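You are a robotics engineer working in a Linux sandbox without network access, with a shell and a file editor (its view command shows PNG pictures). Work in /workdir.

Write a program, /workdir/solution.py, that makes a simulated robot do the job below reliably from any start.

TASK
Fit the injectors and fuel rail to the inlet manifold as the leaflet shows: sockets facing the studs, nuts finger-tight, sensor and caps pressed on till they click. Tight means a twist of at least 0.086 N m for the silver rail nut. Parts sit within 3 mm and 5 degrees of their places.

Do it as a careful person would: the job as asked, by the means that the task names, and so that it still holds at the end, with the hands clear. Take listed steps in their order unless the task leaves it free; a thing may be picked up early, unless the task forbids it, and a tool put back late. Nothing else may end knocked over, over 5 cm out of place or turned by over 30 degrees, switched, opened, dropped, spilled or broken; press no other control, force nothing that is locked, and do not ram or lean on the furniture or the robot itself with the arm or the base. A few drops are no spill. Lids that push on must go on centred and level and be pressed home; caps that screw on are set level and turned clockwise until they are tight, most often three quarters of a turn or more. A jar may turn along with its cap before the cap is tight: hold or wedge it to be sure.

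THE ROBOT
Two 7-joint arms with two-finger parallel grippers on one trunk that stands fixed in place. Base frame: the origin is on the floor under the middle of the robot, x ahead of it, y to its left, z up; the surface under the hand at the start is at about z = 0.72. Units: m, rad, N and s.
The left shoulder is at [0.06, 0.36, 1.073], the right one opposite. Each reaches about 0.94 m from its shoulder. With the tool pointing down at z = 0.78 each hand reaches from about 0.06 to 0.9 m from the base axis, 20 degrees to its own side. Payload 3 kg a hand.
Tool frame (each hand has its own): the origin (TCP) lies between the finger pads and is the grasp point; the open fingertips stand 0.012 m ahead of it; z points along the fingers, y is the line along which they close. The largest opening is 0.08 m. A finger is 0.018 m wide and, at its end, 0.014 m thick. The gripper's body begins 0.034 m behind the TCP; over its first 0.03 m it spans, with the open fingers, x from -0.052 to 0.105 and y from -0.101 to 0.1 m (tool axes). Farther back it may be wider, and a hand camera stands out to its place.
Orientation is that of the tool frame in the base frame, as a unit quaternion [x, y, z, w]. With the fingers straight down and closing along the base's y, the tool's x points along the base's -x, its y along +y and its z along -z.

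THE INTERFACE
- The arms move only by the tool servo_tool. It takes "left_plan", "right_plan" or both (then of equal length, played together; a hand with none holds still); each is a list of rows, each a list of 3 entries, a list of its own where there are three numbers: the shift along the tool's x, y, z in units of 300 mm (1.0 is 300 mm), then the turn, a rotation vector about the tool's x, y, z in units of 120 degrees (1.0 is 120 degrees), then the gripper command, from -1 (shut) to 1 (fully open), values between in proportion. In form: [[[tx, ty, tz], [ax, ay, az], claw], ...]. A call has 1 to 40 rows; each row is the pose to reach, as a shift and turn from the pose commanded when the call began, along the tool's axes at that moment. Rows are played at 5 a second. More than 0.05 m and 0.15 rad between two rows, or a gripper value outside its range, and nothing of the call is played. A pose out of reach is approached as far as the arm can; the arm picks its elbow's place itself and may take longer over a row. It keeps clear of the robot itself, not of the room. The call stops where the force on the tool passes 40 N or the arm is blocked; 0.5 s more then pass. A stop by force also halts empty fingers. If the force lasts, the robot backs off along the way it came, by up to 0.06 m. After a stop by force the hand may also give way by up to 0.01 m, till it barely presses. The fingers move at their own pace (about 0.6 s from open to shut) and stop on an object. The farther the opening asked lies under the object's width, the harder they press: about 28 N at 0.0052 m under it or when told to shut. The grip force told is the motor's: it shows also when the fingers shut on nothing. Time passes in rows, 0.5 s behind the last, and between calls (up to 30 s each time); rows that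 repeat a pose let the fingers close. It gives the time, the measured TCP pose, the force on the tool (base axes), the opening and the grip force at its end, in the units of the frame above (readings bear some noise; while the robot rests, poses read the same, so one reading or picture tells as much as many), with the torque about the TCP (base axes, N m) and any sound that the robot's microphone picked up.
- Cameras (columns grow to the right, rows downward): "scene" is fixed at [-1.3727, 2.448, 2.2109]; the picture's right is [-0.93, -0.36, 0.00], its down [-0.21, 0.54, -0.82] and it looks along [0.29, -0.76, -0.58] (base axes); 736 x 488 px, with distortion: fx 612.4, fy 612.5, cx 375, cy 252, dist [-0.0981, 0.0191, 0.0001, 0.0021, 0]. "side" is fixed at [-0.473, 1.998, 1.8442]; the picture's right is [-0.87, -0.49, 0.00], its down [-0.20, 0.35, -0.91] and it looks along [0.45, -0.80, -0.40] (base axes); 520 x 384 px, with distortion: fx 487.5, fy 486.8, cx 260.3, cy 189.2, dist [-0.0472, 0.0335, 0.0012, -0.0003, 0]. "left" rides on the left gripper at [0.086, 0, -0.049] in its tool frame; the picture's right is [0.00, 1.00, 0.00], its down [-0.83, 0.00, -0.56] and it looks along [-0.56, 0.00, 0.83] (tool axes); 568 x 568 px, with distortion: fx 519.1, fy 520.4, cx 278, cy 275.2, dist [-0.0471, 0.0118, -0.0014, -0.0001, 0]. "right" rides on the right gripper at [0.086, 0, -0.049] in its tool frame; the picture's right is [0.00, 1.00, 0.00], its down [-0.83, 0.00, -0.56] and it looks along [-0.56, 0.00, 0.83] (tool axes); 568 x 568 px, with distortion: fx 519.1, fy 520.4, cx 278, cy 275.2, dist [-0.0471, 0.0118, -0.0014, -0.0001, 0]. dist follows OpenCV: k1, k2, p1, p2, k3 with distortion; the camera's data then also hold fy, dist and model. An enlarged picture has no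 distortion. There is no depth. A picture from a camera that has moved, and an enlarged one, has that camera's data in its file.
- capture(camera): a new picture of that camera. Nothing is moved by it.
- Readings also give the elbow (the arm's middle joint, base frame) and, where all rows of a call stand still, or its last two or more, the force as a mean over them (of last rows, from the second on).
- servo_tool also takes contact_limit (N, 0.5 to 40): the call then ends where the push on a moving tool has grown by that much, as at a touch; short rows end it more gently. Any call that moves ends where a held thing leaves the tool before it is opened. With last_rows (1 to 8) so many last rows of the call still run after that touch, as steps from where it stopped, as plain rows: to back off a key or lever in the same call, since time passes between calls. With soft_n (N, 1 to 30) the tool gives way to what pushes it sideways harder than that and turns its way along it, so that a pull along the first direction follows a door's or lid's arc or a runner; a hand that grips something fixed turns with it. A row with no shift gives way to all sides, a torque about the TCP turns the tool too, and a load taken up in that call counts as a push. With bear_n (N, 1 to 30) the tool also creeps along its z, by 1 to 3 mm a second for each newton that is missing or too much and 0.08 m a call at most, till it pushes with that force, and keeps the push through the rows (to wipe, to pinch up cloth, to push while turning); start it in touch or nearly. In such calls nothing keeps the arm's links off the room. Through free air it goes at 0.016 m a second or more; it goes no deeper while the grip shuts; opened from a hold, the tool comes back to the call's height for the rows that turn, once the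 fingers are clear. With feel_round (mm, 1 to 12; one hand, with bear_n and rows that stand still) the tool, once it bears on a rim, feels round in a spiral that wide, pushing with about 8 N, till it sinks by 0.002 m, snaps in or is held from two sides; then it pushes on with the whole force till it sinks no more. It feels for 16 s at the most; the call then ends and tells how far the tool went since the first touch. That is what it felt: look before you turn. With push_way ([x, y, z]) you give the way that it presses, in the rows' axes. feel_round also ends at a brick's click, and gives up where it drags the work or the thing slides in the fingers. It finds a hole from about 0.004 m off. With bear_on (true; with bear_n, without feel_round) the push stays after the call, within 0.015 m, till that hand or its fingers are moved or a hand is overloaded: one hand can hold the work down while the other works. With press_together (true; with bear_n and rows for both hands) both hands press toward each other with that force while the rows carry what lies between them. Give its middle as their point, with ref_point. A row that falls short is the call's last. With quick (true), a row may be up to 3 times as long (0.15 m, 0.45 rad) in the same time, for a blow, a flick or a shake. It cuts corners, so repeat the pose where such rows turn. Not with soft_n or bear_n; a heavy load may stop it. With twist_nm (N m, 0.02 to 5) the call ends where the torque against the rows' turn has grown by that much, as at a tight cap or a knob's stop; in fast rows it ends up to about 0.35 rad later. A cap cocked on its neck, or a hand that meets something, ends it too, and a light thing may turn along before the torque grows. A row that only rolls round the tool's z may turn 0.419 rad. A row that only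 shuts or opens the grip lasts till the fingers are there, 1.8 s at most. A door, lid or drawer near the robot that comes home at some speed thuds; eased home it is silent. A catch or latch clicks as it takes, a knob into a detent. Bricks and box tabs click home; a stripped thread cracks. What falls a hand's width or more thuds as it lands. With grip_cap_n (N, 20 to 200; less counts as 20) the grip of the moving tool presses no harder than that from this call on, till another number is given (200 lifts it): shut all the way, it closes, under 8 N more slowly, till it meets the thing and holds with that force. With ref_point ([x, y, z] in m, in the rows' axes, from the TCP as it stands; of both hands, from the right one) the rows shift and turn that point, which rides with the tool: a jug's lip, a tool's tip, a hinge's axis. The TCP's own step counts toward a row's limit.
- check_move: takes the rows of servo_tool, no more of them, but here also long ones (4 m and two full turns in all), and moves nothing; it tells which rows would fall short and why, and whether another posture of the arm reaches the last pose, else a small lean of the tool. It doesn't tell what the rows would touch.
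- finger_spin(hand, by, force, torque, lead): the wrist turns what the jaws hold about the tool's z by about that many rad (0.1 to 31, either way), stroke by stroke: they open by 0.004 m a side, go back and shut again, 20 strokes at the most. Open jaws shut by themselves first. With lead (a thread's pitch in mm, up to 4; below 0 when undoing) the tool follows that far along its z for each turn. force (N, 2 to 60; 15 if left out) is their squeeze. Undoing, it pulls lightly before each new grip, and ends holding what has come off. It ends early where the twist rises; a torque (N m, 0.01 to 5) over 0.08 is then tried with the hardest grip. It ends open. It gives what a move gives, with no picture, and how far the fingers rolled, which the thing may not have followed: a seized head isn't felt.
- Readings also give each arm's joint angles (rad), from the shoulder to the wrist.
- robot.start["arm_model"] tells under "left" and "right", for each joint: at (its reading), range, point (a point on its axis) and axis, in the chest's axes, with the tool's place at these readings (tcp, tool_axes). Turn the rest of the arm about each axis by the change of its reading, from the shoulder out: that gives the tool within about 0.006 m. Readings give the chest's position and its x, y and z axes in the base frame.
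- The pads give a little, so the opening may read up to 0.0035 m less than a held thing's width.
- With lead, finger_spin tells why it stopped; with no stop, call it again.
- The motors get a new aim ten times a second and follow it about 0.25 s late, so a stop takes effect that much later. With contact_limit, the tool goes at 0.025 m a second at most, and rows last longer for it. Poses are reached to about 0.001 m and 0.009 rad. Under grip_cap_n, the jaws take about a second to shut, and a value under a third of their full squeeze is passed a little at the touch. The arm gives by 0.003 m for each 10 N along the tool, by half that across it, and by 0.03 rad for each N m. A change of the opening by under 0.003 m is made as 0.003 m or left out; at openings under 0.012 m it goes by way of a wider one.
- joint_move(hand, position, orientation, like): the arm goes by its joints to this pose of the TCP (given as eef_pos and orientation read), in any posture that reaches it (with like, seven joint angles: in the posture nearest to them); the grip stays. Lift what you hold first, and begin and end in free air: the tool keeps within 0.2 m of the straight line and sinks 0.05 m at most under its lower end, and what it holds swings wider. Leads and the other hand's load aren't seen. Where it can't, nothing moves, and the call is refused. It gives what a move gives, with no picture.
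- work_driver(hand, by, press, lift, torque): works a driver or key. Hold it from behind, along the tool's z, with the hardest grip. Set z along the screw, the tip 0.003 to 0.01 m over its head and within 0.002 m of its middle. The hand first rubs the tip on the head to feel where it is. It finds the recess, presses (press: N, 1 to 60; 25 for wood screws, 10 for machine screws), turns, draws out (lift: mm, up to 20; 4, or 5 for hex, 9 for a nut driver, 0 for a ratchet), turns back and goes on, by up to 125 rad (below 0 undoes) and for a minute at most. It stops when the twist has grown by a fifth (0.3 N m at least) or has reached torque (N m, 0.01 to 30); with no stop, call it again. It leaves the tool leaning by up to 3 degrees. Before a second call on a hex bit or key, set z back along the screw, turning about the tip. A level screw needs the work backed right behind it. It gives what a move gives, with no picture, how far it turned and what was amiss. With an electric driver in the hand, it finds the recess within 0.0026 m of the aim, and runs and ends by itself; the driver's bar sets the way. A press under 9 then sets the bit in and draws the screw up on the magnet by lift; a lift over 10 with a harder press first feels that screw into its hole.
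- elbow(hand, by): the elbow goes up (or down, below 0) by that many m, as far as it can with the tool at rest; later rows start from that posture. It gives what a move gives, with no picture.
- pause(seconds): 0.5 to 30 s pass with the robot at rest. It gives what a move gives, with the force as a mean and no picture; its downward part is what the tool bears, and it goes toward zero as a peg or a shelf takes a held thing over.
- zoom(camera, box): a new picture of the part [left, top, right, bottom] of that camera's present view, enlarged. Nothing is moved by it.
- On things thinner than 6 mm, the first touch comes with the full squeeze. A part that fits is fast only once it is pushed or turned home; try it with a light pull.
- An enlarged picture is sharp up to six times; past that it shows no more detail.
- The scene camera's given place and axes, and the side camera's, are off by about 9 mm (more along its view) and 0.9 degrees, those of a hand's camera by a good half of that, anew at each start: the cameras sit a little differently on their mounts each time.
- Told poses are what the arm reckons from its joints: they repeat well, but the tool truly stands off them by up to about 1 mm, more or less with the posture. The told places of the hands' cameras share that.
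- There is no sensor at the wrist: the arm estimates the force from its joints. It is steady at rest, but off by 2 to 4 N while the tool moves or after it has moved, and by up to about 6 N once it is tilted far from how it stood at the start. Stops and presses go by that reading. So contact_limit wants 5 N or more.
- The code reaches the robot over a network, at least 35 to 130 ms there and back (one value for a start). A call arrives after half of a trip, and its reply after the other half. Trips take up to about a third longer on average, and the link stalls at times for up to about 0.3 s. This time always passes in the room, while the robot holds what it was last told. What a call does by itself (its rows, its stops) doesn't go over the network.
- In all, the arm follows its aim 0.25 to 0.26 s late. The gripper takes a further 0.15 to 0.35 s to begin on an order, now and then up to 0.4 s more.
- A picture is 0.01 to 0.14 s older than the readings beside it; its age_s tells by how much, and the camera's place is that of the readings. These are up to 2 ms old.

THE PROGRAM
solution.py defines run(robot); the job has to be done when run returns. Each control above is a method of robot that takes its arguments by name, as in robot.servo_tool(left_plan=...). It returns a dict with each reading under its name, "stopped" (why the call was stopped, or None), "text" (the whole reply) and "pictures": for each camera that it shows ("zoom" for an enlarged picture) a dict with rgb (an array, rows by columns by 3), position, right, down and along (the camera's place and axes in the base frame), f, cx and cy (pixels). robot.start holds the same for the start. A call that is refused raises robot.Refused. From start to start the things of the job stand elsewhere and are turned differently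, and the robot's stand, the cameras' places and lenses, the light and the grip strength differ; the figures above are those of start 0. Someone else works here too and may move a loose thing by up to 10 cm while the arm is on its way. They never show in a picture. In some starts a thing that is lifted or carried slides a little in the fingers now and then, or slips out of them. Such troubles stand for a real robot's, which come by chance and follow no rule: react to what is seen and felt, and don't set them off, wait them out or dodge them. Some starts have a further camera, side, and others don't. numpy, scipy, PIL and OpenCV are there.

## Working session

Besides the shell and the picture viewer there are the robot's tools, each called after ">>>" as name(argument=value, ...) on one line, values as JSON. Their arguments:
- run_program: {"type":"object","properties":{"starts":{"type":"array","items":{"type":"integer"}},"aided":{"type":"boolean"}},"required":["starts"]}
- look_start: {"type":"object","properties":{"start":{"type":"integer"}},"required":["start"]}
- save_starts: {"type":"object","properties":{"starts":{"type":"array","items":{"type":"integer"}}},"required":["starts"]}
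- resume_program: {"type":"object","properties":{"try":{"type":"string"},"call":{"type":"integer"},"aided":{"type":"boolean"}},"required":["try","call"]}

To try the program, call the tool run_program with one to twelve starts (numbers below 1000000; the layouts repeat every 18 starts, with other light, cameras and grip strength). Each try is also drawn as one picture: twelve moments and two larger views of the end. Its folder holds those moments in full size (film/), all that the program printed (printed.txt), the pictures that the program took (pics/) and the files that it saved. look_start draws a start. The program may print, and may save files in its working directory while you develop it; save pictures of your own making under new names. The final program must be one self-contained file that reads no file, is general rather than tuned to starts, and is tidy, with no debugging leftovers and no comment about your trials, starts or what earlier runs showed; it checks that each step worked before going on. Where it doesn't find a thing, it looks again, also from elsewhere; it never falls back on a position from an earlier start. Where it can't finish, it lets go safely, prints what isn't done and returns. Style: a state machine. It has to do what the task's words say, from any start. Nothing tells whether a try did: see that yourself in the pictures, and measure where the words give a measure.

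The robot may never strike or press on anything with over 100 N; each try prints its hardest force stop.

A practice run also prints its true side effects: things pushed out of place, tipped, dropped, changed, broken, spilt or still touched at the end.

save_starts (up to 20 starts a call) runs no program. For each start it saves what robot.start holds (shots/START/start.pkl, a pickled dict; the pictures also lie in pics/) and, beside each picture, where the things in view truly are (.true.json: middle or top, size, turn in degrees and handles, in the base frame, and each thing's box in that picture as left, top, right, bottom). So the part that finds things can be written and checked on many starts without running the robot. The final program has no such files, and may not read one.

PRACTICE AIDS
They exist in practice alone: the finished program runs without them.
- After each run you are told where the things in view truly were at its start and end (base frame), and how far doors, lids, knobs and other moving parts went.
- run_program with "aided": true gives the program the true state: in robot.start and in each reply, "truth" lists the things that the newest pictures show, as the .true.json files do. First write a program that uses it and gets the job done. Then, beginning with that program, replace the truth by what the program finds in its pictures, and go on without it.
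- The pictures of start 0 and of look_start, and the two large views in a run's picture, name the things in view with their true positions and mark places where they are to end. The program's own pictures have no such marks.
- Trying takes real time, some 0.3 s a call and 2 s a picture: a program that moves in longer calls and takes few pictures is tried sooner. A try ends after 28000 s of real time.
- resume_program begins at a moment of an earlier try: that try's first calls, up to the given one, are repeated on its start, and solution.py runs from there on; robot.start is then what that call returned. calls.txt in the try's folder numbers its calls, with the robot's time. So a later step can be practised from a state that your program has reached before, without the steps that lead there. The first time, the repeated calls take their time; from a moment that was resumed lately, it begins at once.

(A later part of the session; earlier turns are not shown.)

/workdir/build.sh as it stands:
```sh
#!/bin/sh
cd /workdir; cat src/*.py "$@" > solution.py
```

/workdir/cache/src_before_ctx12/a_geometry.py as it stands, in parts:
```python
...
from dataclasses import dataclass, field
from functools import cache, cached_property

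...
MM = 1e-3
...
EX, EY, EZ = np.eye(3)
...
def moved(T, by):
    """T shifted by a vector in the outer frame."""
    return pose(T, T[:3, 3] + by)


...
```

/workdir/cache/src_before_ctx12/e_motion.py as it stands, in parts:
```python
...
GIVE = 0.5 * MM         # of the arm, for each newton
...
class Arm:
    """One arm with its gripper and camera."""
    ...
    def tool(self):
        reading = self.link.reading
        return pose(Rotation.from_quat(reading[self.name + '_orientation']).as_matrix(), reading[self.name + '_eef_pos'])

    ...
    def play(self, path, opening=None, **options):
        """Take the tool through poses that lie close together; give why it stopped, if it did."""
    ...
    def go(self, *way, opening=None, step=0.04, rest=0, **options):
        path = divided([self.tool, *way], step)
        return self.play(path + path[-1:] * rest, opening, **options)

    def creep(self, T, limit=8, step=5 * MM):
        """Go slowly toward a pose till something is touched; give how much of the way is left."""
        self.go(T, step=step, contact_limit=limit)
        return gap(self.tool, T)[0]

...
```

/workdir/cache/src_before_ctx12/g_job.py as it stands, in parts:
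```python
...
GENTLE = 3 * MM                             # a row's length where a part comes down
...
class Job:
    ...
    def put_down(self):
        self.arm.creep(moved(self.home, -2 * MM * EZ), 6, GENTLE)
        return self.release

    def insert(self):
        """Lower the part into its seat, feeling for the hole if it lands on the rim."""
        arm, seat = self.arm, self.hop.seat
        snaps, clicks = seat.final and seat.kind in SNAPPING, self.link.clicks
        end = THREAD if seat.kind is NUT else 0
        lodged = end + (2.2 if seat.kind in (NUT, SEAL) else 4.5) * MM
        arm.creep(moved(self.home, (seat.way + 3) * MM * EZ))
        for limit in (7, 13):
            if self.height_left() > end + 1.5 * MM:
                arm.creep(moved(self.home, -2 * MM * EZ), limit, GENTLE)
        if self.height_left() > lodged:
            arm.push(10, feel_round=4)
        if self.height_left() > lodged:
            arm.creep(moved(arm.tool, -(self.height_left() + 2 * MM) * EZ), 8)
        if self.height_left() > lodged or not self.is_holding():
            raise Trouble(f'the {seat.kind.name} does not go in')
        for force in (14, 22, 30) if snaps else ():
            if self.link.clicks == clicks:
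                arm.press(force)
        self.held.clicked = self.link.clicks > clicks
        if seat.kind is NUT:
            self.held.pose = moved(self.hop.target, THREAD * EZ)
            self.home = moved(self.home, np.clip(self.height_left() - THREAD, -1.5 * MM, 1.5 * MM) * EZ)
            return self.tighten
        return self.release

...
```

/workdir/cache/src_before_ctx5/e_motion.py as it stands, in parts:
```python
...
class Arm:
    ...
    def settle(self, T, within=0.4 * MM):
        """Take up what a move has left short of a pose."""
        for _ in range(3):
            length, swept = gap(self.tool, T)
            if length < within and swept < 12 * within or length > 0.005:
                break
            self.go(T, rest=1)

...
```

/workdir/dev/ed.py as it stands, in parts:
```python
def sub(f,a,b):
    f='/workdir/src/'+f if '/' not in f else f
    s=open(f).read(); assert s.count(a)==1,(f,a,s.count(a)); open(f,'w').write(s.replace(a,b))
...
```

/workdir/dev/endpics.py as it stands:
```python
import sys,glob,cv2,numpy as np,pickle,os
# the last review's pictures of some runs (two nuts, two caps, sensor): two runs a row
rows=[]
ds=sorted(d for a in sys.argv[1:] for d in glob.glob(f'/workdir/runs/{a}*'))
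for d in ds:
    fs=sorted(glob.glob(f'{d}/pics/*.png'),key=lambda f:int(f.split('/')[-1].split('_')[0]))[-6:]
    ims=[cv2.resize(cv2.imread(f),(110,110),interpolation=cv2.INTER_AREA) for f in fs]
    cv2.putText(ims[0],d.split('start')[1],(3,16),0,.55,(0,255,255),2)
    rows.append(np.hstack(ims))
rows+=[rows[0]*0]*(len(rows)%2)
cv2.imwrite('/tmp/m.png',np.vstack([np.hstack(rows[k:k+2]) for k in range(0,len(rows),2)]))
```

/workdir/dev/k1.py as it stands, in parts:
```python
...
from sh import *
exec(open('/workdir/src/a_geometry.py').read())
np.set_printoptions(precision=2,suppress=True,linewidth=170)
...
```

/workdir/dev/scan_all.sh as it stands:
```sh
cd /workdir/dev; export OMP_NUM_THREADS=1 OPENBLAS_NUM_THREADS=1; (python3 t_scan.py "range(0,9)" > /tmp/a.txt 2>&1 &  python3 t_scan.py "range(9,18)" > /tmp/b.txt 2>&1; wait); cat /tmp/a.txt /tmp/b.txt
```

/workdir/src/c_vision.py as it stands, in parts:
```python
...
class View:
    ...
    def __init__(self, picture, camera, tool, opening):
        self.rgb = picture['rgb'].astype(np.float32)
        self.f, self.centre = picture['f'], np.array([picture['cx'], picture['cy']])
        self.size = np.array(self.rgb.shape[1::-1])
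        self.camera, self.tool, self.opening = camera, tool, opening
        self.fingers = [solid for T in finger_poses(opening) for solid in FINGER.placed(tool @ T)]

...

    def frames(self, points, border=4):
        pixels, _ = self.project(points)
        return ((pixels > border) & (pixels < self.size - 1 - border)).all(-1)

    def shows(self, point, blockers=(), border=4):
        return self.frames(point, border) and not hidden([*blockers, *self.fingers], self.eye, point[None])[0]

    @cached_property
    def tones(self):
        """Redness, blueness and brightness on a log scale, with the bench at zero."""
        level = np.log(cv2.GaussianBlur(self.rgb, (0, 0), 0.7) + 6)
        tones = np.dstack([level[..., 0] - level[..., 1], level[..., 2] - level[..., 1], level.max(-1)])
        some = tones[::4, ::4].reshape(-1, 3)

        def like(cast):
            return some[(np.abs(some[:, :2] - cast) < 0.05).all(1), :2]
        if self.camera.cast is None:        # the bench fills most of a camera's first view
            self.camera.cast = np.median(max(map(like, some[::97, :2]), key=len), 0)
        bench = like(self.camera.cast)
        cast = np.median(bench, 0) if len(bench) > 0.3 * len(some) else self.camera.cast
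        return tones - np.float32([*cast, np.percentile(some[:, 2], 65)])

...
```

```bash
cd /workdir && sed -n '/^class Arm/,$p' src/e_motion.py
```

```text
class Arm:
    """One arm with its gripper and camera."""

    def __init__(self, link, name):
        self.link, self.name = link, name
        start = link.robot.start
        self.chain = Chain(link.model[name], pose(np.array(start['chest axes']).T, start['chest position']))
        self.side = np.sign(self.chain.points[0, 1])
        self.aim = self.opening
        self.camera = None

    @property
    def tool(self):
        reading = self.link.reading
        return pose(Rotation.from_quat(reading[self.name + '_orientation']).as_matrix(), reading[self.name + '_eef_pos'])

    @property
    def joints(self):
        return np.array(self.link.reading[self.name + '_joint angles'])

    @property
    def opening(self):
        return self.link.reading[self.name + '_gripper_width']

    def play(self, path, opening=None, **options):
        """Take the tool through poses that lie close together; give why it stopped, if it did."""
        self.aim = self.aim if opening is None else opening
        for first in range(0, len(path), 40):
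            steps = [inverse(self.tool) @ T for T in path[first:first + 40]]
            rows = [[(T[:3, 3] / 0.3).tolist(), (rotation_vector(T) / (120 * DEG)).tolist(),
                     float(np.clip(2 * self.aim / WIDE - 1, -1, 1))] for T in steps]
            if stopped := self.link.call('servo_tool', **{self.name + '_plan': rows}, **options)['stopped']:
                return stopped
        return None

    def go(self, *way, opening=None, step=0.04, rest=0, **options):
        path = divided([self.tool, *way], step)
        return self.play(path + path[-1:] * rest, opening, **options)

    def creep(self, T, limit=8, step=5 * MM):
        """Go slowly toward a pose till something is touched; give how much of the way is left."""
        self.go(T, step=step, contact_limit=limit)
        return gap(self.tool, T)[0]

    def push(self, force, **options):
        """Bear straight down."""
        return self.play([self.tool] * 6, bear_n=force, push_way=(-self.tool[2, :3]).tolist(), **options)

    def press(self, force):
        """Bear straight down, then take back the way by which the arm has given."""
        if not self.push(force):
            self.play([moved(self.tool, force * GIVE * EZ)])

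    def grip(self, opening, **options):
        return self.play([self.tool], opening, **options)

    def look(self, point=None, radius=None):
        """A picture of all that the camera sees, or of what lies within a radius of a point."""
        size = self.link.picture_size
        box = [0, 0, size, size]
        if point is not None:
            x, y, z = apply(inverse(self.tool @ self.camera.mount), point)
            half = np.clip(self.link.focus * radius / z, size / 12, size / 2)
            u, v = np.clip(size / 2 + self.link.focus * np.array([x, y]) / z, half, size - half)
            box = [float(edge) for edge in (u - half, v - half, u + half, v + half)]
        picture = self.link.call('zoom', camera=self.name, box=box)['pictures']['zoom']
        told = pose(Rotation.from_matrix(np.column_stack([picture[k] for k in ('right', 'down', 'along')])).as_matrix(),
                    picture['position'])
        if self.camera is None:
            self.told_mount = inverse(self.tool) @ told
            self.camera = Camera(self.told_mount)
        return View(picture, self.camera, pose(told @ inverse(self.told_mount), self.tool[:3, 3]), self.opening)

    def berth(self, path, room, load, opening):
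        """The least room that the hand, and the points it carries, have along a path, but for its tight ends."""
        tools = np.array(divided([self.tool, *path], 0.012, 0.08))
        clear = room.hand(tools, opening, load)
        leaving = 0.25 * norm(tools[:, :3, 3] - self.tool[:3, 3]) + min(clear[0], 4 * MM)
        arriving = 0.25 * norm(tools[:, :3, 3] - tools[-1, :3, 3]) + np.clip(clear[-1], 1 * MM, 4 * MM)
        return clear[clear < np.minimum(leaving, arriving) - 2 * MM].min(initial=AMPLE)

    def turning(self, goal, posture):
        """How the tool is turned after one, two and three quarters of the way to a pose."""
        if gap(self.tool, goal)[1] < 1.2:
            return [between(self.tool, goal, share) for share in QUARTERS]
        return self.chain.forward(self.joints + QUARTERS[:, None] * (posture - self.joints))[0]

    def ways(self, goal, posture, bench):
        """Paths to a pose, from low and direct ones to high ones that keep near the robot."""
        start, turning = self.tool, self.turning(goal, posture)
        for rise, pull, level, back in [(0, 0, False, 0)] + [(*lift, level, back) for back in (0, 0.06)
                                                             for lift in LIFTS for level in (False, True)]:
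            first, last = start @ shift(z=-back), goal @ shift(z=-back)
            top = max(first[2, 3], last[2, 3], bench.height + rise + 0.08)
            A, B = (at_height(T, top if level else min(T[2, 3] + rise, top)) for T in (first, last))
            yield evenly([start, first, *bowed(A, B, turning, -pull * EX), last, goal])

    def tracks(self, goal, posture, bench):
        """Ways to a pose, direct or by a gate at the manifold's side, that pass over little where a part may get lost."""
        start, turning = self.tool, self.turning(goal, posture)

        def risk(way):
            places = np.array(way)[:, :3, 3]
            gone = np.cumsum([0, *norm(np.diff(places, axis=0))])
            steps = np.arange(0, gone[-1], 0.01)
            return bench.hazard(np.column_stack([np.interp(steps, gone, axis) for axis in places.T])).sum()
        gates = [goal] + [pose(goal, (x, y, goal[2, 3])) for x, y, _ in apply(bench.manifold, GATES)]
        ways = [min(([*bowed(start, gate, turning, bow * np.cross(EZ, gate[:3, 3] - start[:3, 3])), goal] for bow in BOWS),
                    key=risk) for gate in gates]
        return ways[:1] + sorted(ways[1:], key=risk)[:4]

    def low_ways(self, goal, posture, bench, room, load, opening):
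        """Paths along the tracks to a pose that keep a load just clear of the things below."""
        start = self.tool
        ladder = min(start[2, 3], goal[2, 3]) + np.arange(0, 0.25, 0.02)
        for track in self.tracks(goal, posture, bench):
            tools = np.array([start, *divided(track, 0.025)])
            rungs = np.repeat(tools, len(ladder), 0)
            rungs[:, 2, 3] = np.tile(ladder, len(tools))
            tight = room.hand(rungs, opening, load).reshape(len(tools), -1) < 1.4 * AMPLE
            least = np.where(tight, ladder + 0.02, ladder[0]).max(1)
            least[[0, -1]] = np.maximum(least[[0, -1]], (start[2, 3], goal[2, 3]))
            apart = np.abs(np.subtract.outer(*[np.arange(len(tools))] * 2))
            tools[:, 2, 3] = (least - 0.025 * np.maximum(apart - 1, 0)).max(1)
            yield evenly([start, *tools, goal])

    def best_way(self, goal, posture, bench, room, load, opening):
        """The path to a pose that has most room, is safest for a load and leaves the arm most at ease; its strain and room."""
        def risk(path):
            return 0 if load is None else bench.hazard(spread_out(np.array(path), load.mean(0)[None])[:, 0]).sum()
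        options, paths = [], self.ways(goal, posture, bench)
        if load is not None:
            paths = sorted([*paths, *self.low_ways(goal, posture, bench, room, load, opening)], key=risk)
        for path in paths:
            berth = self.berth(path, room, load, opening)
            postures = self.chain.follow(self.joints, path) if berth > 3 * MM else None
            if postures is not None and room.links(self.chain.forward(postures)[2]).min() > 0:
                strain = self.chain.strain(postures[-1:])[0]
                options.append((strain + 3 * (1 - berth / AMPLE) ** 2 + 0.3 * risk(path), strain, berth, path))
                if sum(option[2] == AMPLE for option in options) > 3 * (strain > self.chain.strain(posture[None])[0] + 0.5):
                    break
        return min(options, key=lambda option: option[0], default=(np.inf, np.inf, 0, None))[1:]

    def travel(self, goal, bench, part=None, opening=None):
        """Go to a pose through free air, holding a part or not."""
        room = Room(bench, part)
        load = None if part is None else apply(inverse(self.tool) @ part.pose, part.kind.shape.skin[::3])
        width = max(self.opening, opening or 0)
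        (posture,), (strain,) = self.chain.solve(goal[None])
        if not np.isfinite(strain):
            raise Trouble('a pose is out of reach')
        for leeway in (0.8, np.inf):
            reached, berth, path = self.best_way(goal, posture, bench, room, load, width)
            if reached - strain < leeway:
                path = path if berth > 8 * MM else divided([self.tool, *path], 0.02, 0.07)
                if stopped := self.play(path + path[-1:], opening):
                    raise Trouble(stopped)
                if gap(self.tool, goal)[0] < 0.012 and gap(self.tool, goal)[1] < 0.05:
                    return
            if leeway < np.inf:
                self.change_posture(goal, posture, bench, room, load)
        raise Trouble('there is no free way')

    def change_posture(self, goal, posture, bench, room, load):
        """Rise, and go by the joints to a place above a pose, in the posture that suits it."""
        def aloft(T):
            return pose(T, (np.clip(T[0, 3], 0.42, 0.62), T[1, 3], max(T[2, 3], bench.height + 0.28)))
        ups = [[self.tool @ shift(z=-back), at_height(self.tool @ shift(z=-back), bench.height + 0.2), aloft(self.tool)]
               for back in (0, 0.04, 0.1)]
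        up = next((way for way in ups if self.berth(way, room, load, self.opening) > 4 * MM), None)
        if up is None:
            return
        if stopped := self.go(*up):
            raise Trouble(stopped)
        way, like = divided([goal, aloft(goal)]), posture[None]
        for T in way:
            like, _ = self.chain.pursue(like, T[None], 3)
        likes = np.vstack([like, self.chain.solve(aloft(goal)[None])[0]])
        downs = [self.chain.follow(q, [*way[::-1], goal]) for q in likes]
        like = likes[np.argmin([np.inf if down is None else self.chain.strain(down).max() for down in downs])]
        if not self.take_posture(like):
            postures = np.linspace(self.joints, like, 13)
            tools, _, balls = self.chain.forward(postures)
            if (room.links(balls).min() > 0.02 and tools[:, 2, 3].min() > bench.height + 0.18
                    and self.berth(list(tools[1:]), room, load, self.opening) == AMPLE):
                all(self.take_posture(q) for q in postures[3::3])

    def take_posture(self, q):
        """Go to a posture by the joints; give whether the robot has found a way."""
        T = self.chain.forward(q[None])[0][0]
        try:
            reply = self.link.call('joint_move', hand=self.name, position=T[:3, 3].tolist(), like=q.tolist(),
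                                   orientation=Rotation.from_matrix(T[:3, :3]).as_quat().tolist())
        except Trouble:
            return False
        if reply['stopped']:
            raise Trouble(reply['stopped'])
        return True

    def viewpoint(self, point, distances, slant, heading, bench):
        """The tool pose from which to see a point, as near to a wished slant and heading as is easy."""
        slants, headings = slant + np.array([0, -15, 15, 30]) * DEG, heading + np.arange(-5, 7) * 20 * DEG
        options = list(itertools.product(distances, slants, headings))
        tools = np.array([shift(*point) @ turn(h * EZ) @ turn(-s * EY) @ pose(np.column_stack([EY, EX, -EZ])) @ shift(z=-d)
                          @ inverse(self.camera.mount) for d, s, h in options])
        postures, cost = self.chain.solve(tools)
        room = Room(bench)
        clear = np.minimum(room.hand(tools, WIDE), room.links(self.chain.forward(postures)[2]))
        cost += [4 * abs(d - distances[0]) + 2.5 * abs(s - slant) + 1.5 * abs(h - heading) for d, s, h in options]
        cost[clear < 0.025] = np.inf
        for k in np.argsort(cost)[:np.isfinite(cost).sum()]:
            eye = (tools[k] @ self.camera.mount)[:3, 3]
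            if not hidden(room.solids, eye, (point + unit(eye - point) * 0.03)[None])[0]:
                return tools[k]
        return None


class Link:
    """The robot, with the newest of its readings."""

    def __init__(self, robot):
        self.robot, self.reading = robot, dict(robot.start)
        self.model = robot.start['arm_model']
        picture = robot.start['pictures']['left']
        self.picture_size, self.focus = min(picture['rgb'].shape[:2]), picture['f']
        self.clicks = 0

    def call(self, control, **arguments):
        try:
            reply = getattr(self.robot, control)(**arguments)
        except self.robot.Refused as refusal:
            raise Trouble(f'{control} was refused: {refusal}') from None
        self.reading.update(reply)
        self.clicks += any(sound in str(reply.get('heard')) for sound in ('snap', 'click'))
        return reply
```

```bash
cd /workdir && ./py dev/endpics.py 041_start19[0-4] 041_start196 041_start19[89] 041_start201
```

```text
(no output)
```

View /tmp/m.png

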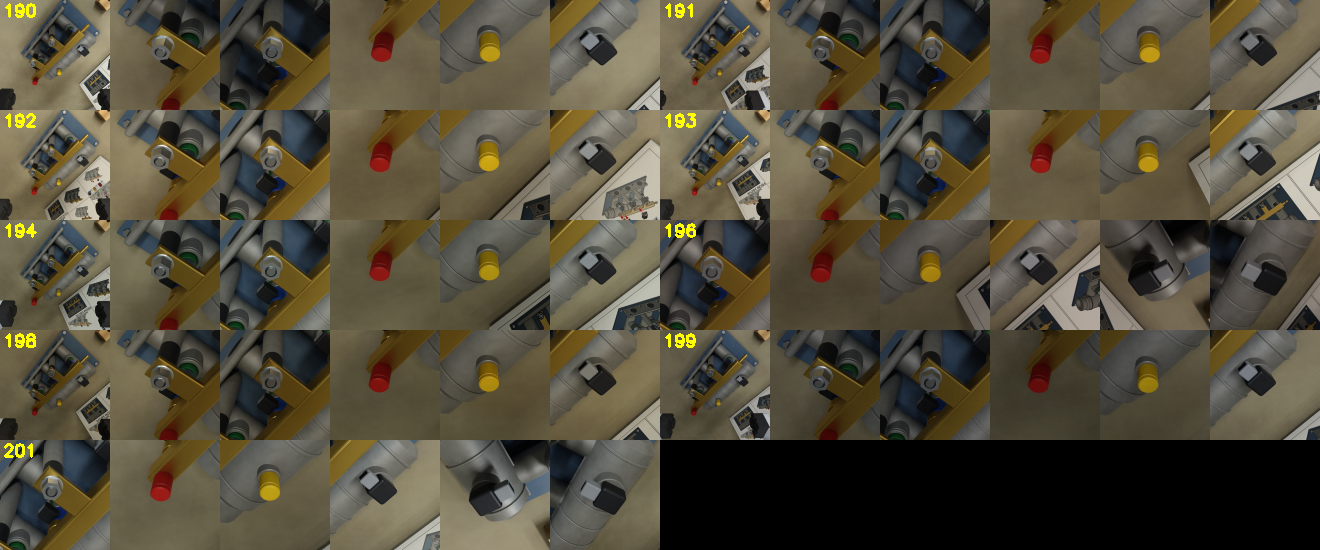

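```bash
cd /workdir && grep -n "GENTLE" src/*.py | head; cat > /tmp/e.py <<'E'
import sys; sys.path.insert(0,'/workdir/dev')
from ed import sub
sub('a_geometry.py','from functools import cache, cached_property','from functools import cache, cached_property, lru_cache')
sub('c_vision.py',"self.rgb = picture['rgb'].astype(np.float32)","self.rgb = picture['rgb']")
sub('c_vision.py',"np.log(cv2.GaussianBlur(self.rgb, (0, 0), 0.7) + 6)","np.log(cv2.GaussianBlur(np.float32(self.rgb), (0, 0), 0.7) + 6)")
sub('c_vision.py','''    @cached_property
    def smooth(self):
        return cv2.GaussianBlur(np.sqrt(self.rgb + 8), (0, 0), 0.8)''','''    @property
    @lru_cache(maxsize=5)
    def smooth(self):
        return cv2.GaussianBlur(np.sqrt(np.float32(self.rgb) + 8), (0, 0), 0.8)''')
sub('e_motion.py','''    def push(self, force, **options):''','''    def settle(self, T, limit):
        """Lower a load gently toward a pose; if that ends without a stop, take back the way by which the arm has given."""
        if not self.go(T, step=GENTLE, contact_limit=limit) and (given := self.tool[2, 3] - T[2, 3]) > 0.5 * MM:
            self.play([moved(self.tool, min(given, limit * GIVE) * EZ)])

    def push(self, force, **options):''')
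sub('g_job.py',"self.arm.creep(moved(self.home, -2 * MM * EZ), 6, GENTLE)","self.arm.settle(moved(self.home, -2 * MM * EZ), 6)")
sub('g_job.py',"arm.creep(moved(self.home, -2 * MM * EZ), limit, GENTLE)","arm.settle(moved(self.home, -2 * MM * EZ), limit)")
E
./py /tmp/e.py; sed -n 1,22p src/g_job.py; sed -n 1,14p src/e_motion.py
```

```text
src/g_job.py:12:GENTLE = 3 * MM                             # a row's length where a part comes down
src/g_job.py:229:        if arm.creep(start, 6, GENTLE) > 14 * MM:
src/g_job.py:335:        self.arm.creep(moved(self.home, -2 * MM * EZ), 6, GENTLE)
src/g_job.py:347:                arm.creep(moved(self.home, -2 * MM * EZ), limit, GENTLE)
# ---------------------------------------------------------------------------------------------
# The job
# ---------------------------------------------------------------------------------------------

SWEEP = [(0.46, 0.14, 0.42), (0.67, 0.14, 0.3), (0.67, 0.47, 0.3), (0.46, 0.47, 0.42)]     # x, y and pitch
SECOND_SWEEP = [(0.36, 0.30, 0.3), (0.56, 0.0, 0.1), (0.74, 0.25, 0.45), (0.70, 0.60, 0.45), (0.42, 0.62, 0.2)]
SNAPPING = (*CAPS, SENSOR)
PITCH, THREAD = 1.25 * MM, 7.5 * MM         # a nut slides on till it is so far above its seat
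BARE_STUD = 19 * MM                         # fingers that end a stroke less far apart have had no nut between them
TWIST = 0.13                                # N m, half as much again as is asked
HOVER = 15 * MM
GENTLE = 3 * MM                             # a row's length where a part comes down
SETBACKS = (Trouble, ValueError, IndexError, cv2.error)     # all but the first come of pictures that can't be fitted
PATIENCE = 120                              # states for one seat


class Job:
    """The state machine. Each state is a method that gives the next one, or raises Trouble."""

    def __init__(self, robot):
        self.link = Link(robot)
        self.arms = [Arm(self.link, name) for name in ('left', 'right')]
# ---------------------------------------------------------------------------------------------
# Reach, room and moves
# ---------------------------------------------------------------------------------------------

DOWN = pose(np.diag([-1.0, 1.0, -1.0]))
WIDE = 0.08
GIVE = 0.5 * MM         # of the arm, for each newton
AMPLE = 0.018           # room enough for a fast move
QUARTERS = np.array([0.25, 0.5, 0.75])
LIFTS = [(0.03, 0), (0.08, 0), (0.14, 0), (0.2, 0), (0.2, 0.1), (0.32, 0.05)]       # up, and in toward the robot
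BOWS = (0, 0.2, -0.2, 0.4, -0.4, 0.65, -0.65)
GATES = [(-0.12, y, 0) for y in (0, -0.04, 0.04, -0.08, 0.08)] + [(x, y, 0) for x in (-0.1, 0, 0.075) for y in (-0.16, 0.16)]
```

>>> run_program(starts=[195,197,200,202,203,204,205,206,207])

```text
start 195: the program ran to its end; ended at 1033 s after 402 calls; force stops 0; side effects: none; picture: runs/042_start195/film.png
truly, at the start (base frame, m): injector seal middle [0.703, 0.323, 0.726], turned 0.0 degrees; fuel injector middle [0.551, 0.326, 0.728], turned -66.0 degrees; injector seal middle [0.473, -0.096, 0.726], turned -70.0 degrees; fuel injector middle [0.818, 0.281, 0.728], turned -65.0 degrees; injector seal middle [0.607, 0.008, 0.726], turned -32.0 degrees; fuel injector middle [0.791, -0.089, 0.728], turned -86.0 degrees; rail spacer middle [0.516, -0.236, 0.735], turned -117.0 degrees; rail spacer middle [0.497, -0.415, 0.735], turned 129.0 degrees; fuel rail middle [0.699, -0.522, 0.74], turned -179.0 degrees; silver rail nut middle [0.582, -0.373, 0.725], turned -111.0 degrees; silver rail nut middle [0.694, -0.387, 0.725], turned 68.0 degrees; air sensor middle [0.755, 0.165, 0.731], turned -10.0 degrees; yellow vacuum cap middle [0.64, -0.395, 0.728], turned -173.0 degrees; red valve cap middle [0.578, 0.049, 0.728], turned 167.0 degrees
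truly, at the end (base frame, m): injector seal middle [0.628, -0.092, 0.782], turned 29.0 degrees; fuel injector middle [0.621, -0.092, 0.804], turned -90.0 degrees; fuel injector middle [0.621, -0.17, 0.804], turned -90.0 degrees; injector seal middle [0.628, -0.17, 0.782], turned -13.0 degrees; fuel injector middle [0.621, -0.248, 0.804], turned -90.0 degrees; rail spacer middle [0.588, -0.131, 0.843], turned -115.0 degrees; rail spacer middle [0.588, -0.209, 0.843], turned 118.0 degrees; fuel rail middle [0.608, -0.159, 0.854], turned -90.0 degrees; silver rail nut middle [0.588, -0.131, 0.868], turned -120.0 degrees; silver rail nut middle [0.588, -0.209, 0.868], turned 60.0 degrees; air sensor middle [0.696, -0.11, 0.802], turned -90.0 degrees; yellow vacuum cap middle [0.703, -0.23, 0.801], turned 115.0 degrees; red valve cap middle [0.628, -0.258, 0.871], turned 147.0 degrees
The job is done.

start 197: the program ran to its end; ended at 1147 s after 431 calls; force stops 0; side effects: none; picture: runs/042_start197/film.png
truly, at the start (base frame, m): injector seal middle [0.745, 0.308, 0.726], turned -35.0 degrees; fuel injector middle [0.746, 0.411, 0.728], turned -33.0 degrees; injector seal middle [0.525, 0.375, 0.726], turned 175.0 degrees; fuel injector middle [0.574, 0.012, 0.734], turned 98.0 degrees; injector seal middle [0.323, 0.236, 0.726], turned -167.0 degrees; fuel injector middle [0.7, 0.118, 0.728], turned 65.0 degrees; rail spacer middle [0.726, -0.062, 0.735], turned 133.0 degrees; rail spacer middle [0.38, -0.038, 0.735], turned -115.0 degrees; fuel rail middle [0.615, -0.316, 0.74], turned -101.0 degrees; silver rail nut middle [0.756, -0.113, 0.725], turned 37.0 degrees; silver rail nut middle [0.441, -0.08, 0.725], turned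 -49.0 degrees; air sensor middle [0.477, 0.185, 0.731], turned -72.0 degrees; yellow vacuum cap middle [0.492, -0.235, 0.728], turned -126.0 degrees; red valve cap middle [0.714, 0.19, 0.728], turned -118.0 degrees
truly, at the end (base frame, m): injector seal middle [0.578, -0.02, 0.782], turned -29.0 degrees; fuel injector middle [0.571, -0.02, 0.804], turned -90.0 degrees; injector seal middle [0.578, 0.058, 0.782], turned -166.0 degrees; fuel injector middle [0.571, 0.058, 0.804], turned -90.0 degrees; injector seal middle [0.579, -0.098, 0.782], turned -180.0 degrees; fuel injector middle [0.571, -0.098, 0.804], turned -89.0 degrees; rail spacer middle [0.538, 0.019, 0.843], turned 140.0 degrees; rail spacer middle [0.539, -0.059, 0.843], turned -114.0 degrees; fuel rail middle [0.558, -0.009, 0.854], turned -90.0 degrees; silver rail nut middle [0.538, 0.019, 0.868], turned 31.0 degrees; silver rail nut middle [0.538, -0.059, 0.868], turned -76.0 degrees; air sensor middle [0.646, 0.04, 0.803], turned -90.0 degrees; yellow vacuum cap middle [0.653, -0.08, 0.801], turned -160.0 degrees; red valve cap middle [0.578, -0.108, 0.871], turned -124.0 degrees
Trouble in pick: the grip on the seal is wrong
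The job is done.

start 200: the program ran to its end; ended at 1143 s after 438 calls; force stops 0; side effects: none; picture: runs/042_start200/film.png
truly, at the start (base frame, m): injector seal middle [0.768, 0.545, 0.726], turned -72.0 degrees; fuel injector middle [0.78, 0.467, 0.728], turned 173.0 degrees; injector seal middle [0.86, 0.291, 0.726], turned 86.0 degrees; fuel injector middle [0.553, 0.274, 0.728], turned -58.0 degrees; injector seal middle [0.822, 0.401, 0.726], turned 149.0 degrees; fuel injector middle [0.545, 0.17, 0.728], turned -33.0 degrees; rail spacer middle [0.562, 0.067, 0.735], turned 128.0 degrees; rail spacer middle [0.568, -0.011, 0.735], turned -4.0 degrees; fuel rail middle [0.779, -0.155, 0.74], turned -106.0 degrees; silver rail nut middle [0.751, -0.434, 0.725], turned -61.0 degrees; air sensor middle [0.614, 0.426, 0.731], turned 134.0 degrees; yellow vacuum cap middle [0.668, -0.284, 0.728], turned -54.0 degrees; red valve cap middle [0.657, 0.399, 0.728], turned 62.0 degrees
truly, at the end (base frame, m): injector seal middle [0.678, 0.08, 0.782], turned -43.0 degrees; fuel injector middle [0.671, 0.08, 0.804], turned -90.0 degrees; injector seal middle [0.678, 0.158, 0.782], turned -2.0 degrees; fuel injector middle [0.671, 0.002, 0.804], turned -90.0 degrees; injector seal middle [0.678, 0.003, 0.782], turned 85.0 degrees; fuel injector middle [0.671, 0.159, 0.804], turned -90.0 degrees; rail spacer middle [0.637, 0.12, 0.843], turned 131.0 degrees; rail spacer middle [0.638, 0.041, 0.843], turned -35.0 degrees; fuel rail middle [0.658, 0.091, 0.854], turned -90.0 degrees; silver rail nut middle [0.638, 0.119, 0.868], turned -46.0 degrees; air sensor middle [0.746, 0.14, 0.802], turned -90.0 degrees; yellow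 vacuum cap middle [0.753, 0.02, 0.801], turned -53.0 degrees; red valve cap middle [0.678, -0.008, 0.871], turned 46.0 degrees
Trouble in carry: stopped in row 22 (right hand): the held thing left the tool; the commanded pose is now the measured one
The job is done.

start 202: the program ran to its end; ended at 1016 s after 384 calls; force stops 0; side effects: none; picture: runs/042_start202/film.png
truly, at the start (base frame, m): injector seal middle [0.503, 0.64, 0.726], turned -172.0 degrees; fuel injector middle [0.361, 0.405, 0.728], turned -176.0 degrees; injector seal middle [0.504, 0.548, 0.726], turned -74.0 degrees; fuel injector middle [0.587, 0.335, 0.728], turned -90.0 degrees; injector seal middle [0.73, 0.464, 0.726], turned -143.0 degrees; fuel injector middle [0.435, 0.2, 0.728], turned 2.0 degrees; rail spacer middle [0.668, 0.017, 0.735], turned -82.0 degrees; fuel rail middle [0.724, -0.177, 0.74], turned 75.0 degrees; silver rail nut middle [0.566, -0.085, 0.725], turned 177.0 degrees; silver rail nut middle [0.508, -0.166, 0.725], turned -168.0 degrees; air sensor middle [0.369, 0.288, 0.731], turned 157.0 degrees; yellow vacuum cap middle [0.608, -0.294, 0.728], turned -26.0 degrees; red valve cap middle [0.443, 0.543, 0.728], turned -14.0 degrees; leaflet middle [0.883, 0.188, 0.853], turned -78.0 degrees
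truly, at the end (base frame, m): injector seal middle [0.578, 0.258, 0.782], turned -159.0 degrees; fuel injector middle [0.571, 0.102, 0.804], turned -90.0 degrees; injector seal middle [0.578, 0.18, 0.782], turned -63.0 degrees; fuel injector middle [0.571, 0.18, 0.804], turned -90.0 degrees; injector seal middle [0.577, 0.102, 0.782], turned 120.0 degrees; fuel injector middle [0.571, 0.258, 0.804], turned -91.0 degrees; rail spacer middle [0.538, 0.219, 0.843], turned -79.0 degrees; fuel rail middle [0.558, 0.191, 0.854], turned -90.0 degrees; air sensor middle [0.646, 0.24, 0.802], turned -90.0 degrees; red valve cap middle [0.578, 0.092, 0.871], turned -23.0 degrees
The job is done.

start 203: the program ran to its end; ended at 1132 s after 452 calls; force stops 0; side effects: none; picture: runs/042_start203/film.png
truly, at the start (base frame, m): injector seal middle [0.828, 0.177, 0.726], turned 98.0 degrees; fuel injector middle [0.513, 0.403, 0.728], turned -137.0 degrees; injector seal middle [0.514, 0.284, 0.726], turned -176.0 degrees; fuel injector middle [0.898, 0.329, 0.728], turned 29.0 degrees; injector seal middle [0.593, 0.152, 0.726], turned 168.0 degrees; fuel injector middle [0.52, 0.064, 0.728], turned 13.0 degrees; rail spacer middle [0.763, -0.186, 0.735], turned -48.0 degrees; rail spacer middle [0.755, -0.247, 0.735], turned 109.0 degrees; fuel rail middle [0.692, -0.303, 0.74], turned -89.0 degrees; silver rail nut middle [0.828, -0.356, 0.725], turned -174.0 degrees; silver rail nut middle [0.598, -0.203, 0.725], turned -32.0 degrees; air sensor middle [0.627, 0.35, 0.731], turned 63.0 degrees; yellow vacuum cap middle [0.497, -0.267, 0.728], turned -165.0 degrees; red valve cap middle [0.655, 0.187, 0.728], turned -107.0 degrees
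truly, at the end (base frame, m): injector seal middle [0.678, 0.058, 0.782], turned 107.0 degrees; fuel injector middle [0.671, -0.02, 0.804], turned -90.0 degrees; injector seal middle [0.678, -0.097, 0.782], turned 178.0 degrees; fuel injector middle [0.671, -0.098, 0.804], turned -90.0 degrees; rail spacer middle [0.638, 0.02, 0.843], turned -39.0 degrees; rail spacer middle [0.639, -0.058, 0.843], turned 106.0 degrees; fuel rail middle [0.658, -0.009, 0.854], turned -90.0 degrees; silver rail nut middle [0.638, 0.019, 0.868], turned 180.0 degrees; silver rail nut middle [0.638, -0.059, 0.868], turned -45.0 degrees; air sensor middle [0.746, 0.04, 0.802], turned -89.0 degrees; yellow vacuum cap middle [0.753, -0.08, 0.801], turned 173.0 degrees; red valve cap middle [0.677, -0.108, 0.871], turned -117.0 degrees
Trouble in carry: stopped in row 13 (left hand): the held thing left the tool; the commanded pose is now the measured one
The injector is not home yet
The job is done.

start 204: the program ran to its end; ended at 1054 s after 412 calls; force stops 0; side effects: none; picture: runs/042_start204/film.png
truly, at the start (base frame, m): injector seal middle [0.612, 0.368, 0.726], turned -71.0 degrees; fuel injector middle [0.673, 0.473, 0.748], turned 165.0 degrees; injector seal middle [0.576, 0.291, 0.726], turned 41.0 degrees; fuel injector middle [0.406, 0.455, 0.728], turned -56.0 degrees; injector seal middle [0.572, 0.246, 0.726], turned -16.0 degrees; fuel injector middle [0.601, 0.607, 0.728], turned -74.0 degrees; rail spacer middle [0.444, 0.072, 0.735], turned -63.0 degrees; rail spacer middle [0.414, -0.227, 0.735], turned 146.0 degrees; fuel rail middle [0.646, -0.202, 0.74], turned -88.0 degrees; silver rail nut middle [0.426, -0.041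, 0.725], turned 75.0 degrees; silver rail nut middle [0.562, -0.311, 0.725], turned 125.0 degrees; air sensor middle [0.587, 0.504, 0.731], turned -174.0 degrees; yellow vacuum cap middle [0.731, -0.111, 0.728], turned 169.0 degrees; red valve cap middle [0.391, 0.243, 0.728], turned 37.0 degrees
truly, at the end (base frame, m): injector seal middle [0.628, 0.002, 0.782], turned -86.0 degrees; fuel injector middle [0.621, 0.158, 0.804], turned -90.0 degrees; injector seal middle [0.628, 0.08, 0.782], turned 83.0 degrees; fuel injector middle [0.621, 0.002, 0.804], turned -90.0 degrees; injector seal middle [0.628, 0.158, 0.782], turned -120.0 degrees; fuel injector middle [0.621, 0.08, 0.804], turned -90.0 degrees; rail spacer middle [0.588, 0.119, 0.843], turned -58.0 degrees; rail spacer middle [0.588, 0.041, 0.843], turned 134.0 degrees; fuel rail middle [0.608, 0.092, 0.854], turned -91.0 degrees; silver rail nut middle [0.588, 0.041, 0.868], turned 45.0 degrees; silver rail nut middle [0.588, 0.119, 0.868], turned 134.0 degrees; air sensor middle [0.696, 0.14, 0.802], turned -90.0 degrees; yellow vacuum cap middle [0.703, 0.02, 0.801], turned 174.0 degrees; red valve cap middle [0.627, -0.008, 0.871], turned 39.0 degrees
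Trouble in carry: stopped in row 2 (left hand): the held thing left the tool; the commanded pose is now the measured one
The job is done.

start 205: the program ran to its end; ended at 1108 s after 413 calls; force stops 0; side effects: none; picture: runs/042_start205/film.png
truly, at the start (base frame, m): injector seal middle [0.452, 0.113, 0.726], turned -170.0 degrees; fuel injector middle [0.658, 0.191, 0.728], turned -81.0 degrees; injector seal middle [0.64, 0.522, 0.726], turned 14.0 degrees; fuel injector middle [0.553, 0.406, 0.728], turned 9.0 degrees; injector seal middle [0.506, 0.152, 0.726], turned -112.0 degrees; fuel injector middle [0.608, -0.092, 0.734], turned -57.0 degrees; rail spacer middle [0.555, 0.193, 0.735], turned -131.0 degrees; rail spacer middle [0.446, 0.054, 0.735], turned 11.0 degrees; fuel rail middle [0.6, -0.238, 0.74], turned 146.0 degrees; silver rail nut middle [0.758, -0.221, 0.725], turned -113.0 degrees; air sensor middle [0.743, 0.377, 0.731], turned 117.0 degrees; yellow vacuum cap middle [0.482, -0.016, 0.728], turned 114.0 degrees; red valve cap middle [0.511, 0.384, 0.728], turned 130.0 degrees; leaflet middle [0.91, -0.033, 0.853], turned -87.0 degrees
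truly, at the end (base frame, m): injector seal middle [0.628, -0.048, 0.782], turned 169.0 degrees; fuel injector middle [0.621, -0.048, 0.804], turned -90.0 degrees; injector seal middle [0.628, 0.108, 0.782], turned 22.0 degrees; fuel injector middle [0.621, 0.108, 0.804], turned -90.0 degrees; injector seal middle [0.628, 0.03, 0.782], turned -105.0 degrees; fuel injector middle [0.622, 0.03, 0.804], turned -90.0 degrees; rail spacer middle [0.588, 0.07, 0.843], turned -126.0 degrees; rail spacer middle [0.588, -0.009, 0.843], turned 16.0 degrees; fuel rail middle [0.609, 0.042, 0.854], turned -90.0 degrees; air sensor middle [0.696, 0.09, 0.802], turned -90.0 degrees; yellow vacuum cap middle [0.703, -0.03, 0.801], turned 98.0 degrees; red valve cap middle [0.628, -0.057, 0.871], turned 0.0 degrees
Trouble in carry: stopped in row 12 (left hand): the held thing left the tool; the commanded pose is now the measured one
The job is done.

start 206: the program ran to its end; ended at 1047 s after 408 calls; force stops 0; side effects: none; picture: runs/042_start206/film.png
truly, at the start (base frame, m): fuel injector middle [0.747, 0.491, 0.728], turned 19.0 degrees; injector seal middle [0.423, 0.252, 0.726], turned 139.0 degrees; fuel injector middle [0.405, 0.075, 0.728], turned -139.0 degrees; injector seal middle [0.538, 0.252, 0.726], turned -64.0 degrees; fuel injector middle [0.798, 0.381, 0.728], turned -29.0 degrees; rail spacer middle [0.727, -0.196, 0.735], turned 57.0 degrees; fuel rail middle [0.557, -0.177, 0.74], turned -103.0 degrees; silver rail nut middle [0.655, -0.331, 0.725], turned 121.0 degrees; air sensor middle [0.41, 0.387, 0.731], turned -93.0 degrees; red valve cap middle [0.502, 0.315, 0.728], turned -154.0 degrees; leaflet middle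 [0.872, 0.027, 0.853], turned -87.0 degrees
truly, at the end (base frame, m): fuel injector middle [0.571, 0.081, 0.804], turned -90.0 degrees; fuel injector middle [0.571, 0.158, 0.804], turned -90.0 degrees; injector seal middle [0.578, 0.081, 0.782], turned -89.0 degrees; fuel injector middle [0.571, 0.002, 0.804], turned -90.0 degrees; rail spacer middle [0.538, 0.041, 0.843], turned 59.0 degrees; rail spacer middle [0.538, 0.119, 0.843], turned 54.0 degrees; fuel rail middle [0.558, 0.092, 0.854], turned -90.0 degrees; air sensor middle [0.646, 0.14, 0.802], turned -90.0 degrees; red valve cap middle [0.578, -0.007, 0.871], turned -156.0 degrees
The job is done.

start 207: the program ran to its end; ended at 1014 s after 379 calls; force stops 0; side effects: none; picture: runs/042_start207/film.png
truly, at the start (base frame, m): injector seal middle [0.573, 0.269, 0.726], turned 64.0 degrees; fuel injector middle [0.753, 0.318, 0.728], turned 7.0 degrees; injector seal middle [0.461, 0.008, 0.726], turned -94.0 degrees; fuel injector middle [0.66, 0.103, 0.728], turned -53.0 degrees; injector seal middle [0.474, 0.369, 0.726], turned -27.0 degrees; fuel injector middle [0.515, 0.169, 0.728], turned -149.0 degrees; rail spacer middle [0.502, -0.097, 0.735], turned -167.0 degrees; rail spacer middle [0.687, -0.246, 0.735], turned 142.0 degrees; fuel rail middle [0.678, -0.553, 0.74], turned -11.0 degrees; silver rail nut middle [0.597, -0.408, 0.725], turned -89.0 degrees; air sensor middle [0.792, 0.146, 0.731], turned -19.0 degrees; yellow vacuum cap middle [0.543, -0.279, 0.728], turned 106.0 degrees; red valve cap middle [0.57, 0.198, 0.728], turned 113.0 degrees
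truly, at the end (base frame, m): injector seal middle [0.628, -0.07, 0.782], turned 66.0 degrees; fuel injector middle [0.621, 0.008, 0.804], turned -90.0 degrees; fuel injector middle [0.621, -0.148, 0.804], turned -90.0 degrees; fuel injector middle [0.621, -0.07, 0.804], turned -90.0 degrees; rail spacer middle [0.587, -0.108, 0.843], turned -167.0 degrees; rail spacer middle [0.587, -0.03, 0.843], turned 165.0 degrees; fuel rail middle [0.608, -0.059, 0.854], turned -90.0 degrees; air sensor middle [0.696, -0.01, 0.802], turned -90.0 degrees; red valve cap middle [0.628, -0.158, 0.871], turned 115.0 degrees
The job is done.
```

```bash
cd /workdir
./py dev/endpics.py 042; sed -i 's/04\[01\]_/042_/' dev/t_sink.py; ./py dev/t_sink.py | grep free; for d in runs/042*; do python3 -c "
M=eval(open('$d/mem.txt').read()); print('$d'[-3:],'rss max',max(m[1] for m in M),'peak',max(m[2] for m in M),[m for m in M[:4]])"; done; grep -h -A3 "air sensor (" runs/042_start197/trace.txt | tail -12 | cut -c1-170; grep -n "insert" -A4 runs/042_start197/trace.txt | tail -8 | cut -c1-200
```

```text
('air sensor SEAT', 'free') 9 sink [-0.3  0.6  1.5] side 1.0 fz after [0.9 1.6]
('air sensor holder', 'free') 7 sink [-0.2  0.   0.1] side 0.9 fz after [0.7 2.4]
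('fuel rail SEAT', 'free') 8 sink [-1.3  0.1  0.2] side 0.2 fz after [0.4 1.6]
('injector SEAT', 'free') 18 sink [-0.1  0.   0.2] side 0.4 fz after [0.6 1.9]
('injector holder', 'free') 10 sink [-0.1  0.   0. ] side 0.3 fz after [-0.2  3. ]
('injector spot', 'free') 1 sink [0. 0. 0.] side 0.0 fz after [0.2 0.2]
('red cap SEAT', 'free') 8 sink [-1.4 -0.   1.1] side 1.1 fz after [0.6 3.8]
('seal SEAT', 'free') 11 sink [-0.1  0.   0.1] side 1.1 fz after [1.1 2.1]
('spacer SEAT', 'free') 15 sink [-0.1  0.   0.2] side 0.1 fz after [0.2 2.8]
('yellow cap SEAT', 'free') 9 sink [-1.3 -0.2  0.6] side 2.0 fz after [-0.1  2.9]
195 rss max 240 peak 240 [('survey', 101, 110), ('calibrate', 139, 141), ('choose', 204, 206), ('approach', 210, 216)]
197 rss max 253 peak 253 [('survey', 100, 110), ('calibrate', 139, 141), ('choose', 202, 204), ('approach', 209, 208)]
200 rss max 241 peak 240 [('survey', 101, 110), ('calibrate', 139, 141), ('choose', 203, 203), ('approach', 204, 204)]
202 rss max 229 peak 229 [('survey', 101, 110), ('calibrate', 139, 141), ('choose', 202, 206), ('approach', 202, 206)]
203 rss max 248 peak 248 [('survey', 101, 110), ('calibrate', 139, 141), ('choose', 204, 212), ('approach', 204, 212)]
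204 rss max 241 peak 241 [('survey', 100, 110), ('calibrate', 139, 140), ('choose', 203, 209), ('approach', 206, 209)]
205 rss max 252 peak 251 [('survey', 100, 110), ('calibrate', 139, 140), ('choose', 205, 204), ('approach', 205, 204)]
206 rss max 241 peak 241 [('survey', 101, 110), ('calibrate', 139, 141), ('choose', 202, 203), ('approach', 202, 203)]
207 rss max 251 peak 251 [('survey', 100, 110), ('calibrate', 138, 140), ('choose', 201, 208), ('approach', 208, 208)]
     near_seat 1 air sensor (array([-0.6,  0.5,  0.3]), array([-0.2,  1. ,  0.3]))
[154] t1129 c416 p92 choose
[155] t1129 c416 p92 review
     near_seat 2 rail nut (array([0.7, 0.7, 0. ]), array([ 1.8, -1.2, 12.9]))
--
     near_seat 2 air sensor (array([-0.1,  0. ,  0.8]), array([-1.5,  0.7,  0.3]))
[156] t1141 c430 p104 choose
[157] t1141 c430 p104 finish
END t 1147.0 real 1112
295-[147] t1098 c397 p89 choose
296-     l air sensor at [ 35 405  28] -> SEAT c2.8 th0 pick0 tip18 w22+14
--
303:[151] t1117 c406 p91 insert
304-     408 servo_tool stopped in row 6 (left hand): the force on the tool changed by as much as was asked; the commanded pose now li 
305-     411 servo_tool  ['heard: snap']
306-     left -0.2
307-[152] t1125 c412 p91 release
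```

View /tmp/m.png

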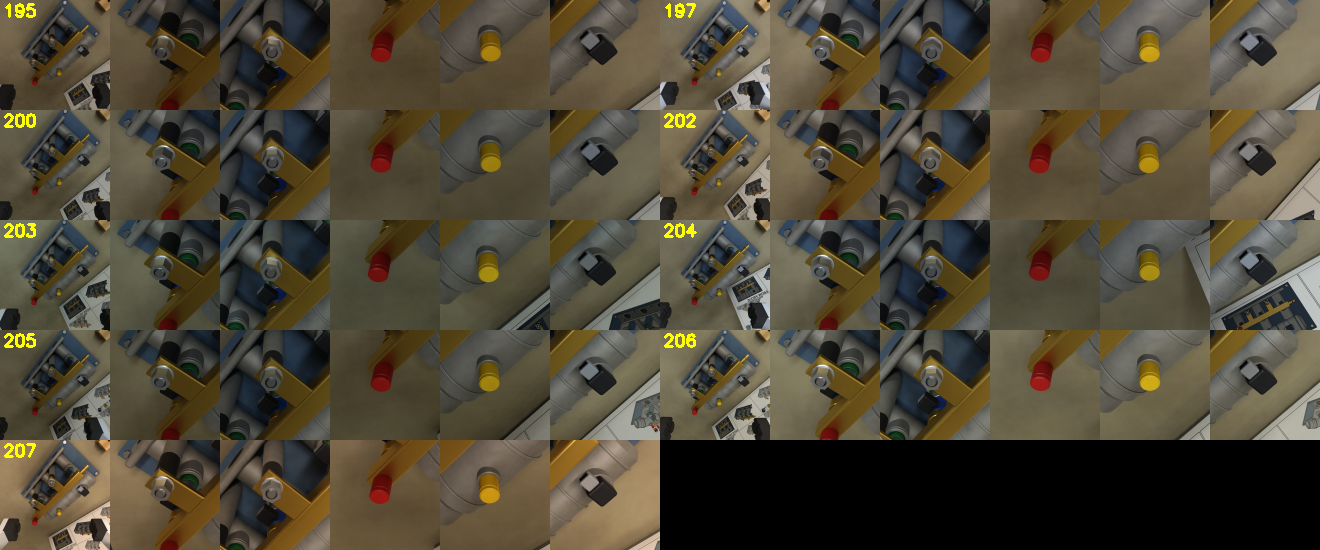

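```bash
cd /workdir && ./build.sh && ./py dev/unused.py; md5sum solution.py; cp solution.py cache/solution_final_candidate2.py; tail -5 solution.py; grep -n "print(" solution.py; grep -n "#" solution.py | grep -v "^[0-9]*:# ---" | cut -c1-150 | grep -i "start\|trial\|run \|debug\|todo"
```

```text
local match_edges score 734
local match_edges score 739
name NOTHING 305
longest [129, 129, 129, 130, 130] 0
b06b857d27db9f1159bf9a229f87c28d  solution.py
        print('Not done:', ', '.join(f'{count} x {name}' for name, count in left.items()) or 'the last look')


def run(robot):
    Job(robot).run()
2034:                print(f'Trouble in {state.__name__}: {trouble}')
2148:            print(f'No {self.seat.kind.name} is to be seen')
2201:            print(f'No grip reaches one {part.kind.name}')
2391:        print(f'The {part.kind.name} is not home yet')
2432:                print(f'The {seat.kind.name} has not stayed in its place')
2468:        print('The job is done.')
2479:            print(f'The hand could not be parked: {trouble}')
2481:        print('Not done:', ', '.join(f'{count} x {name}' for name, count in left.items()) or 'the last look')
```

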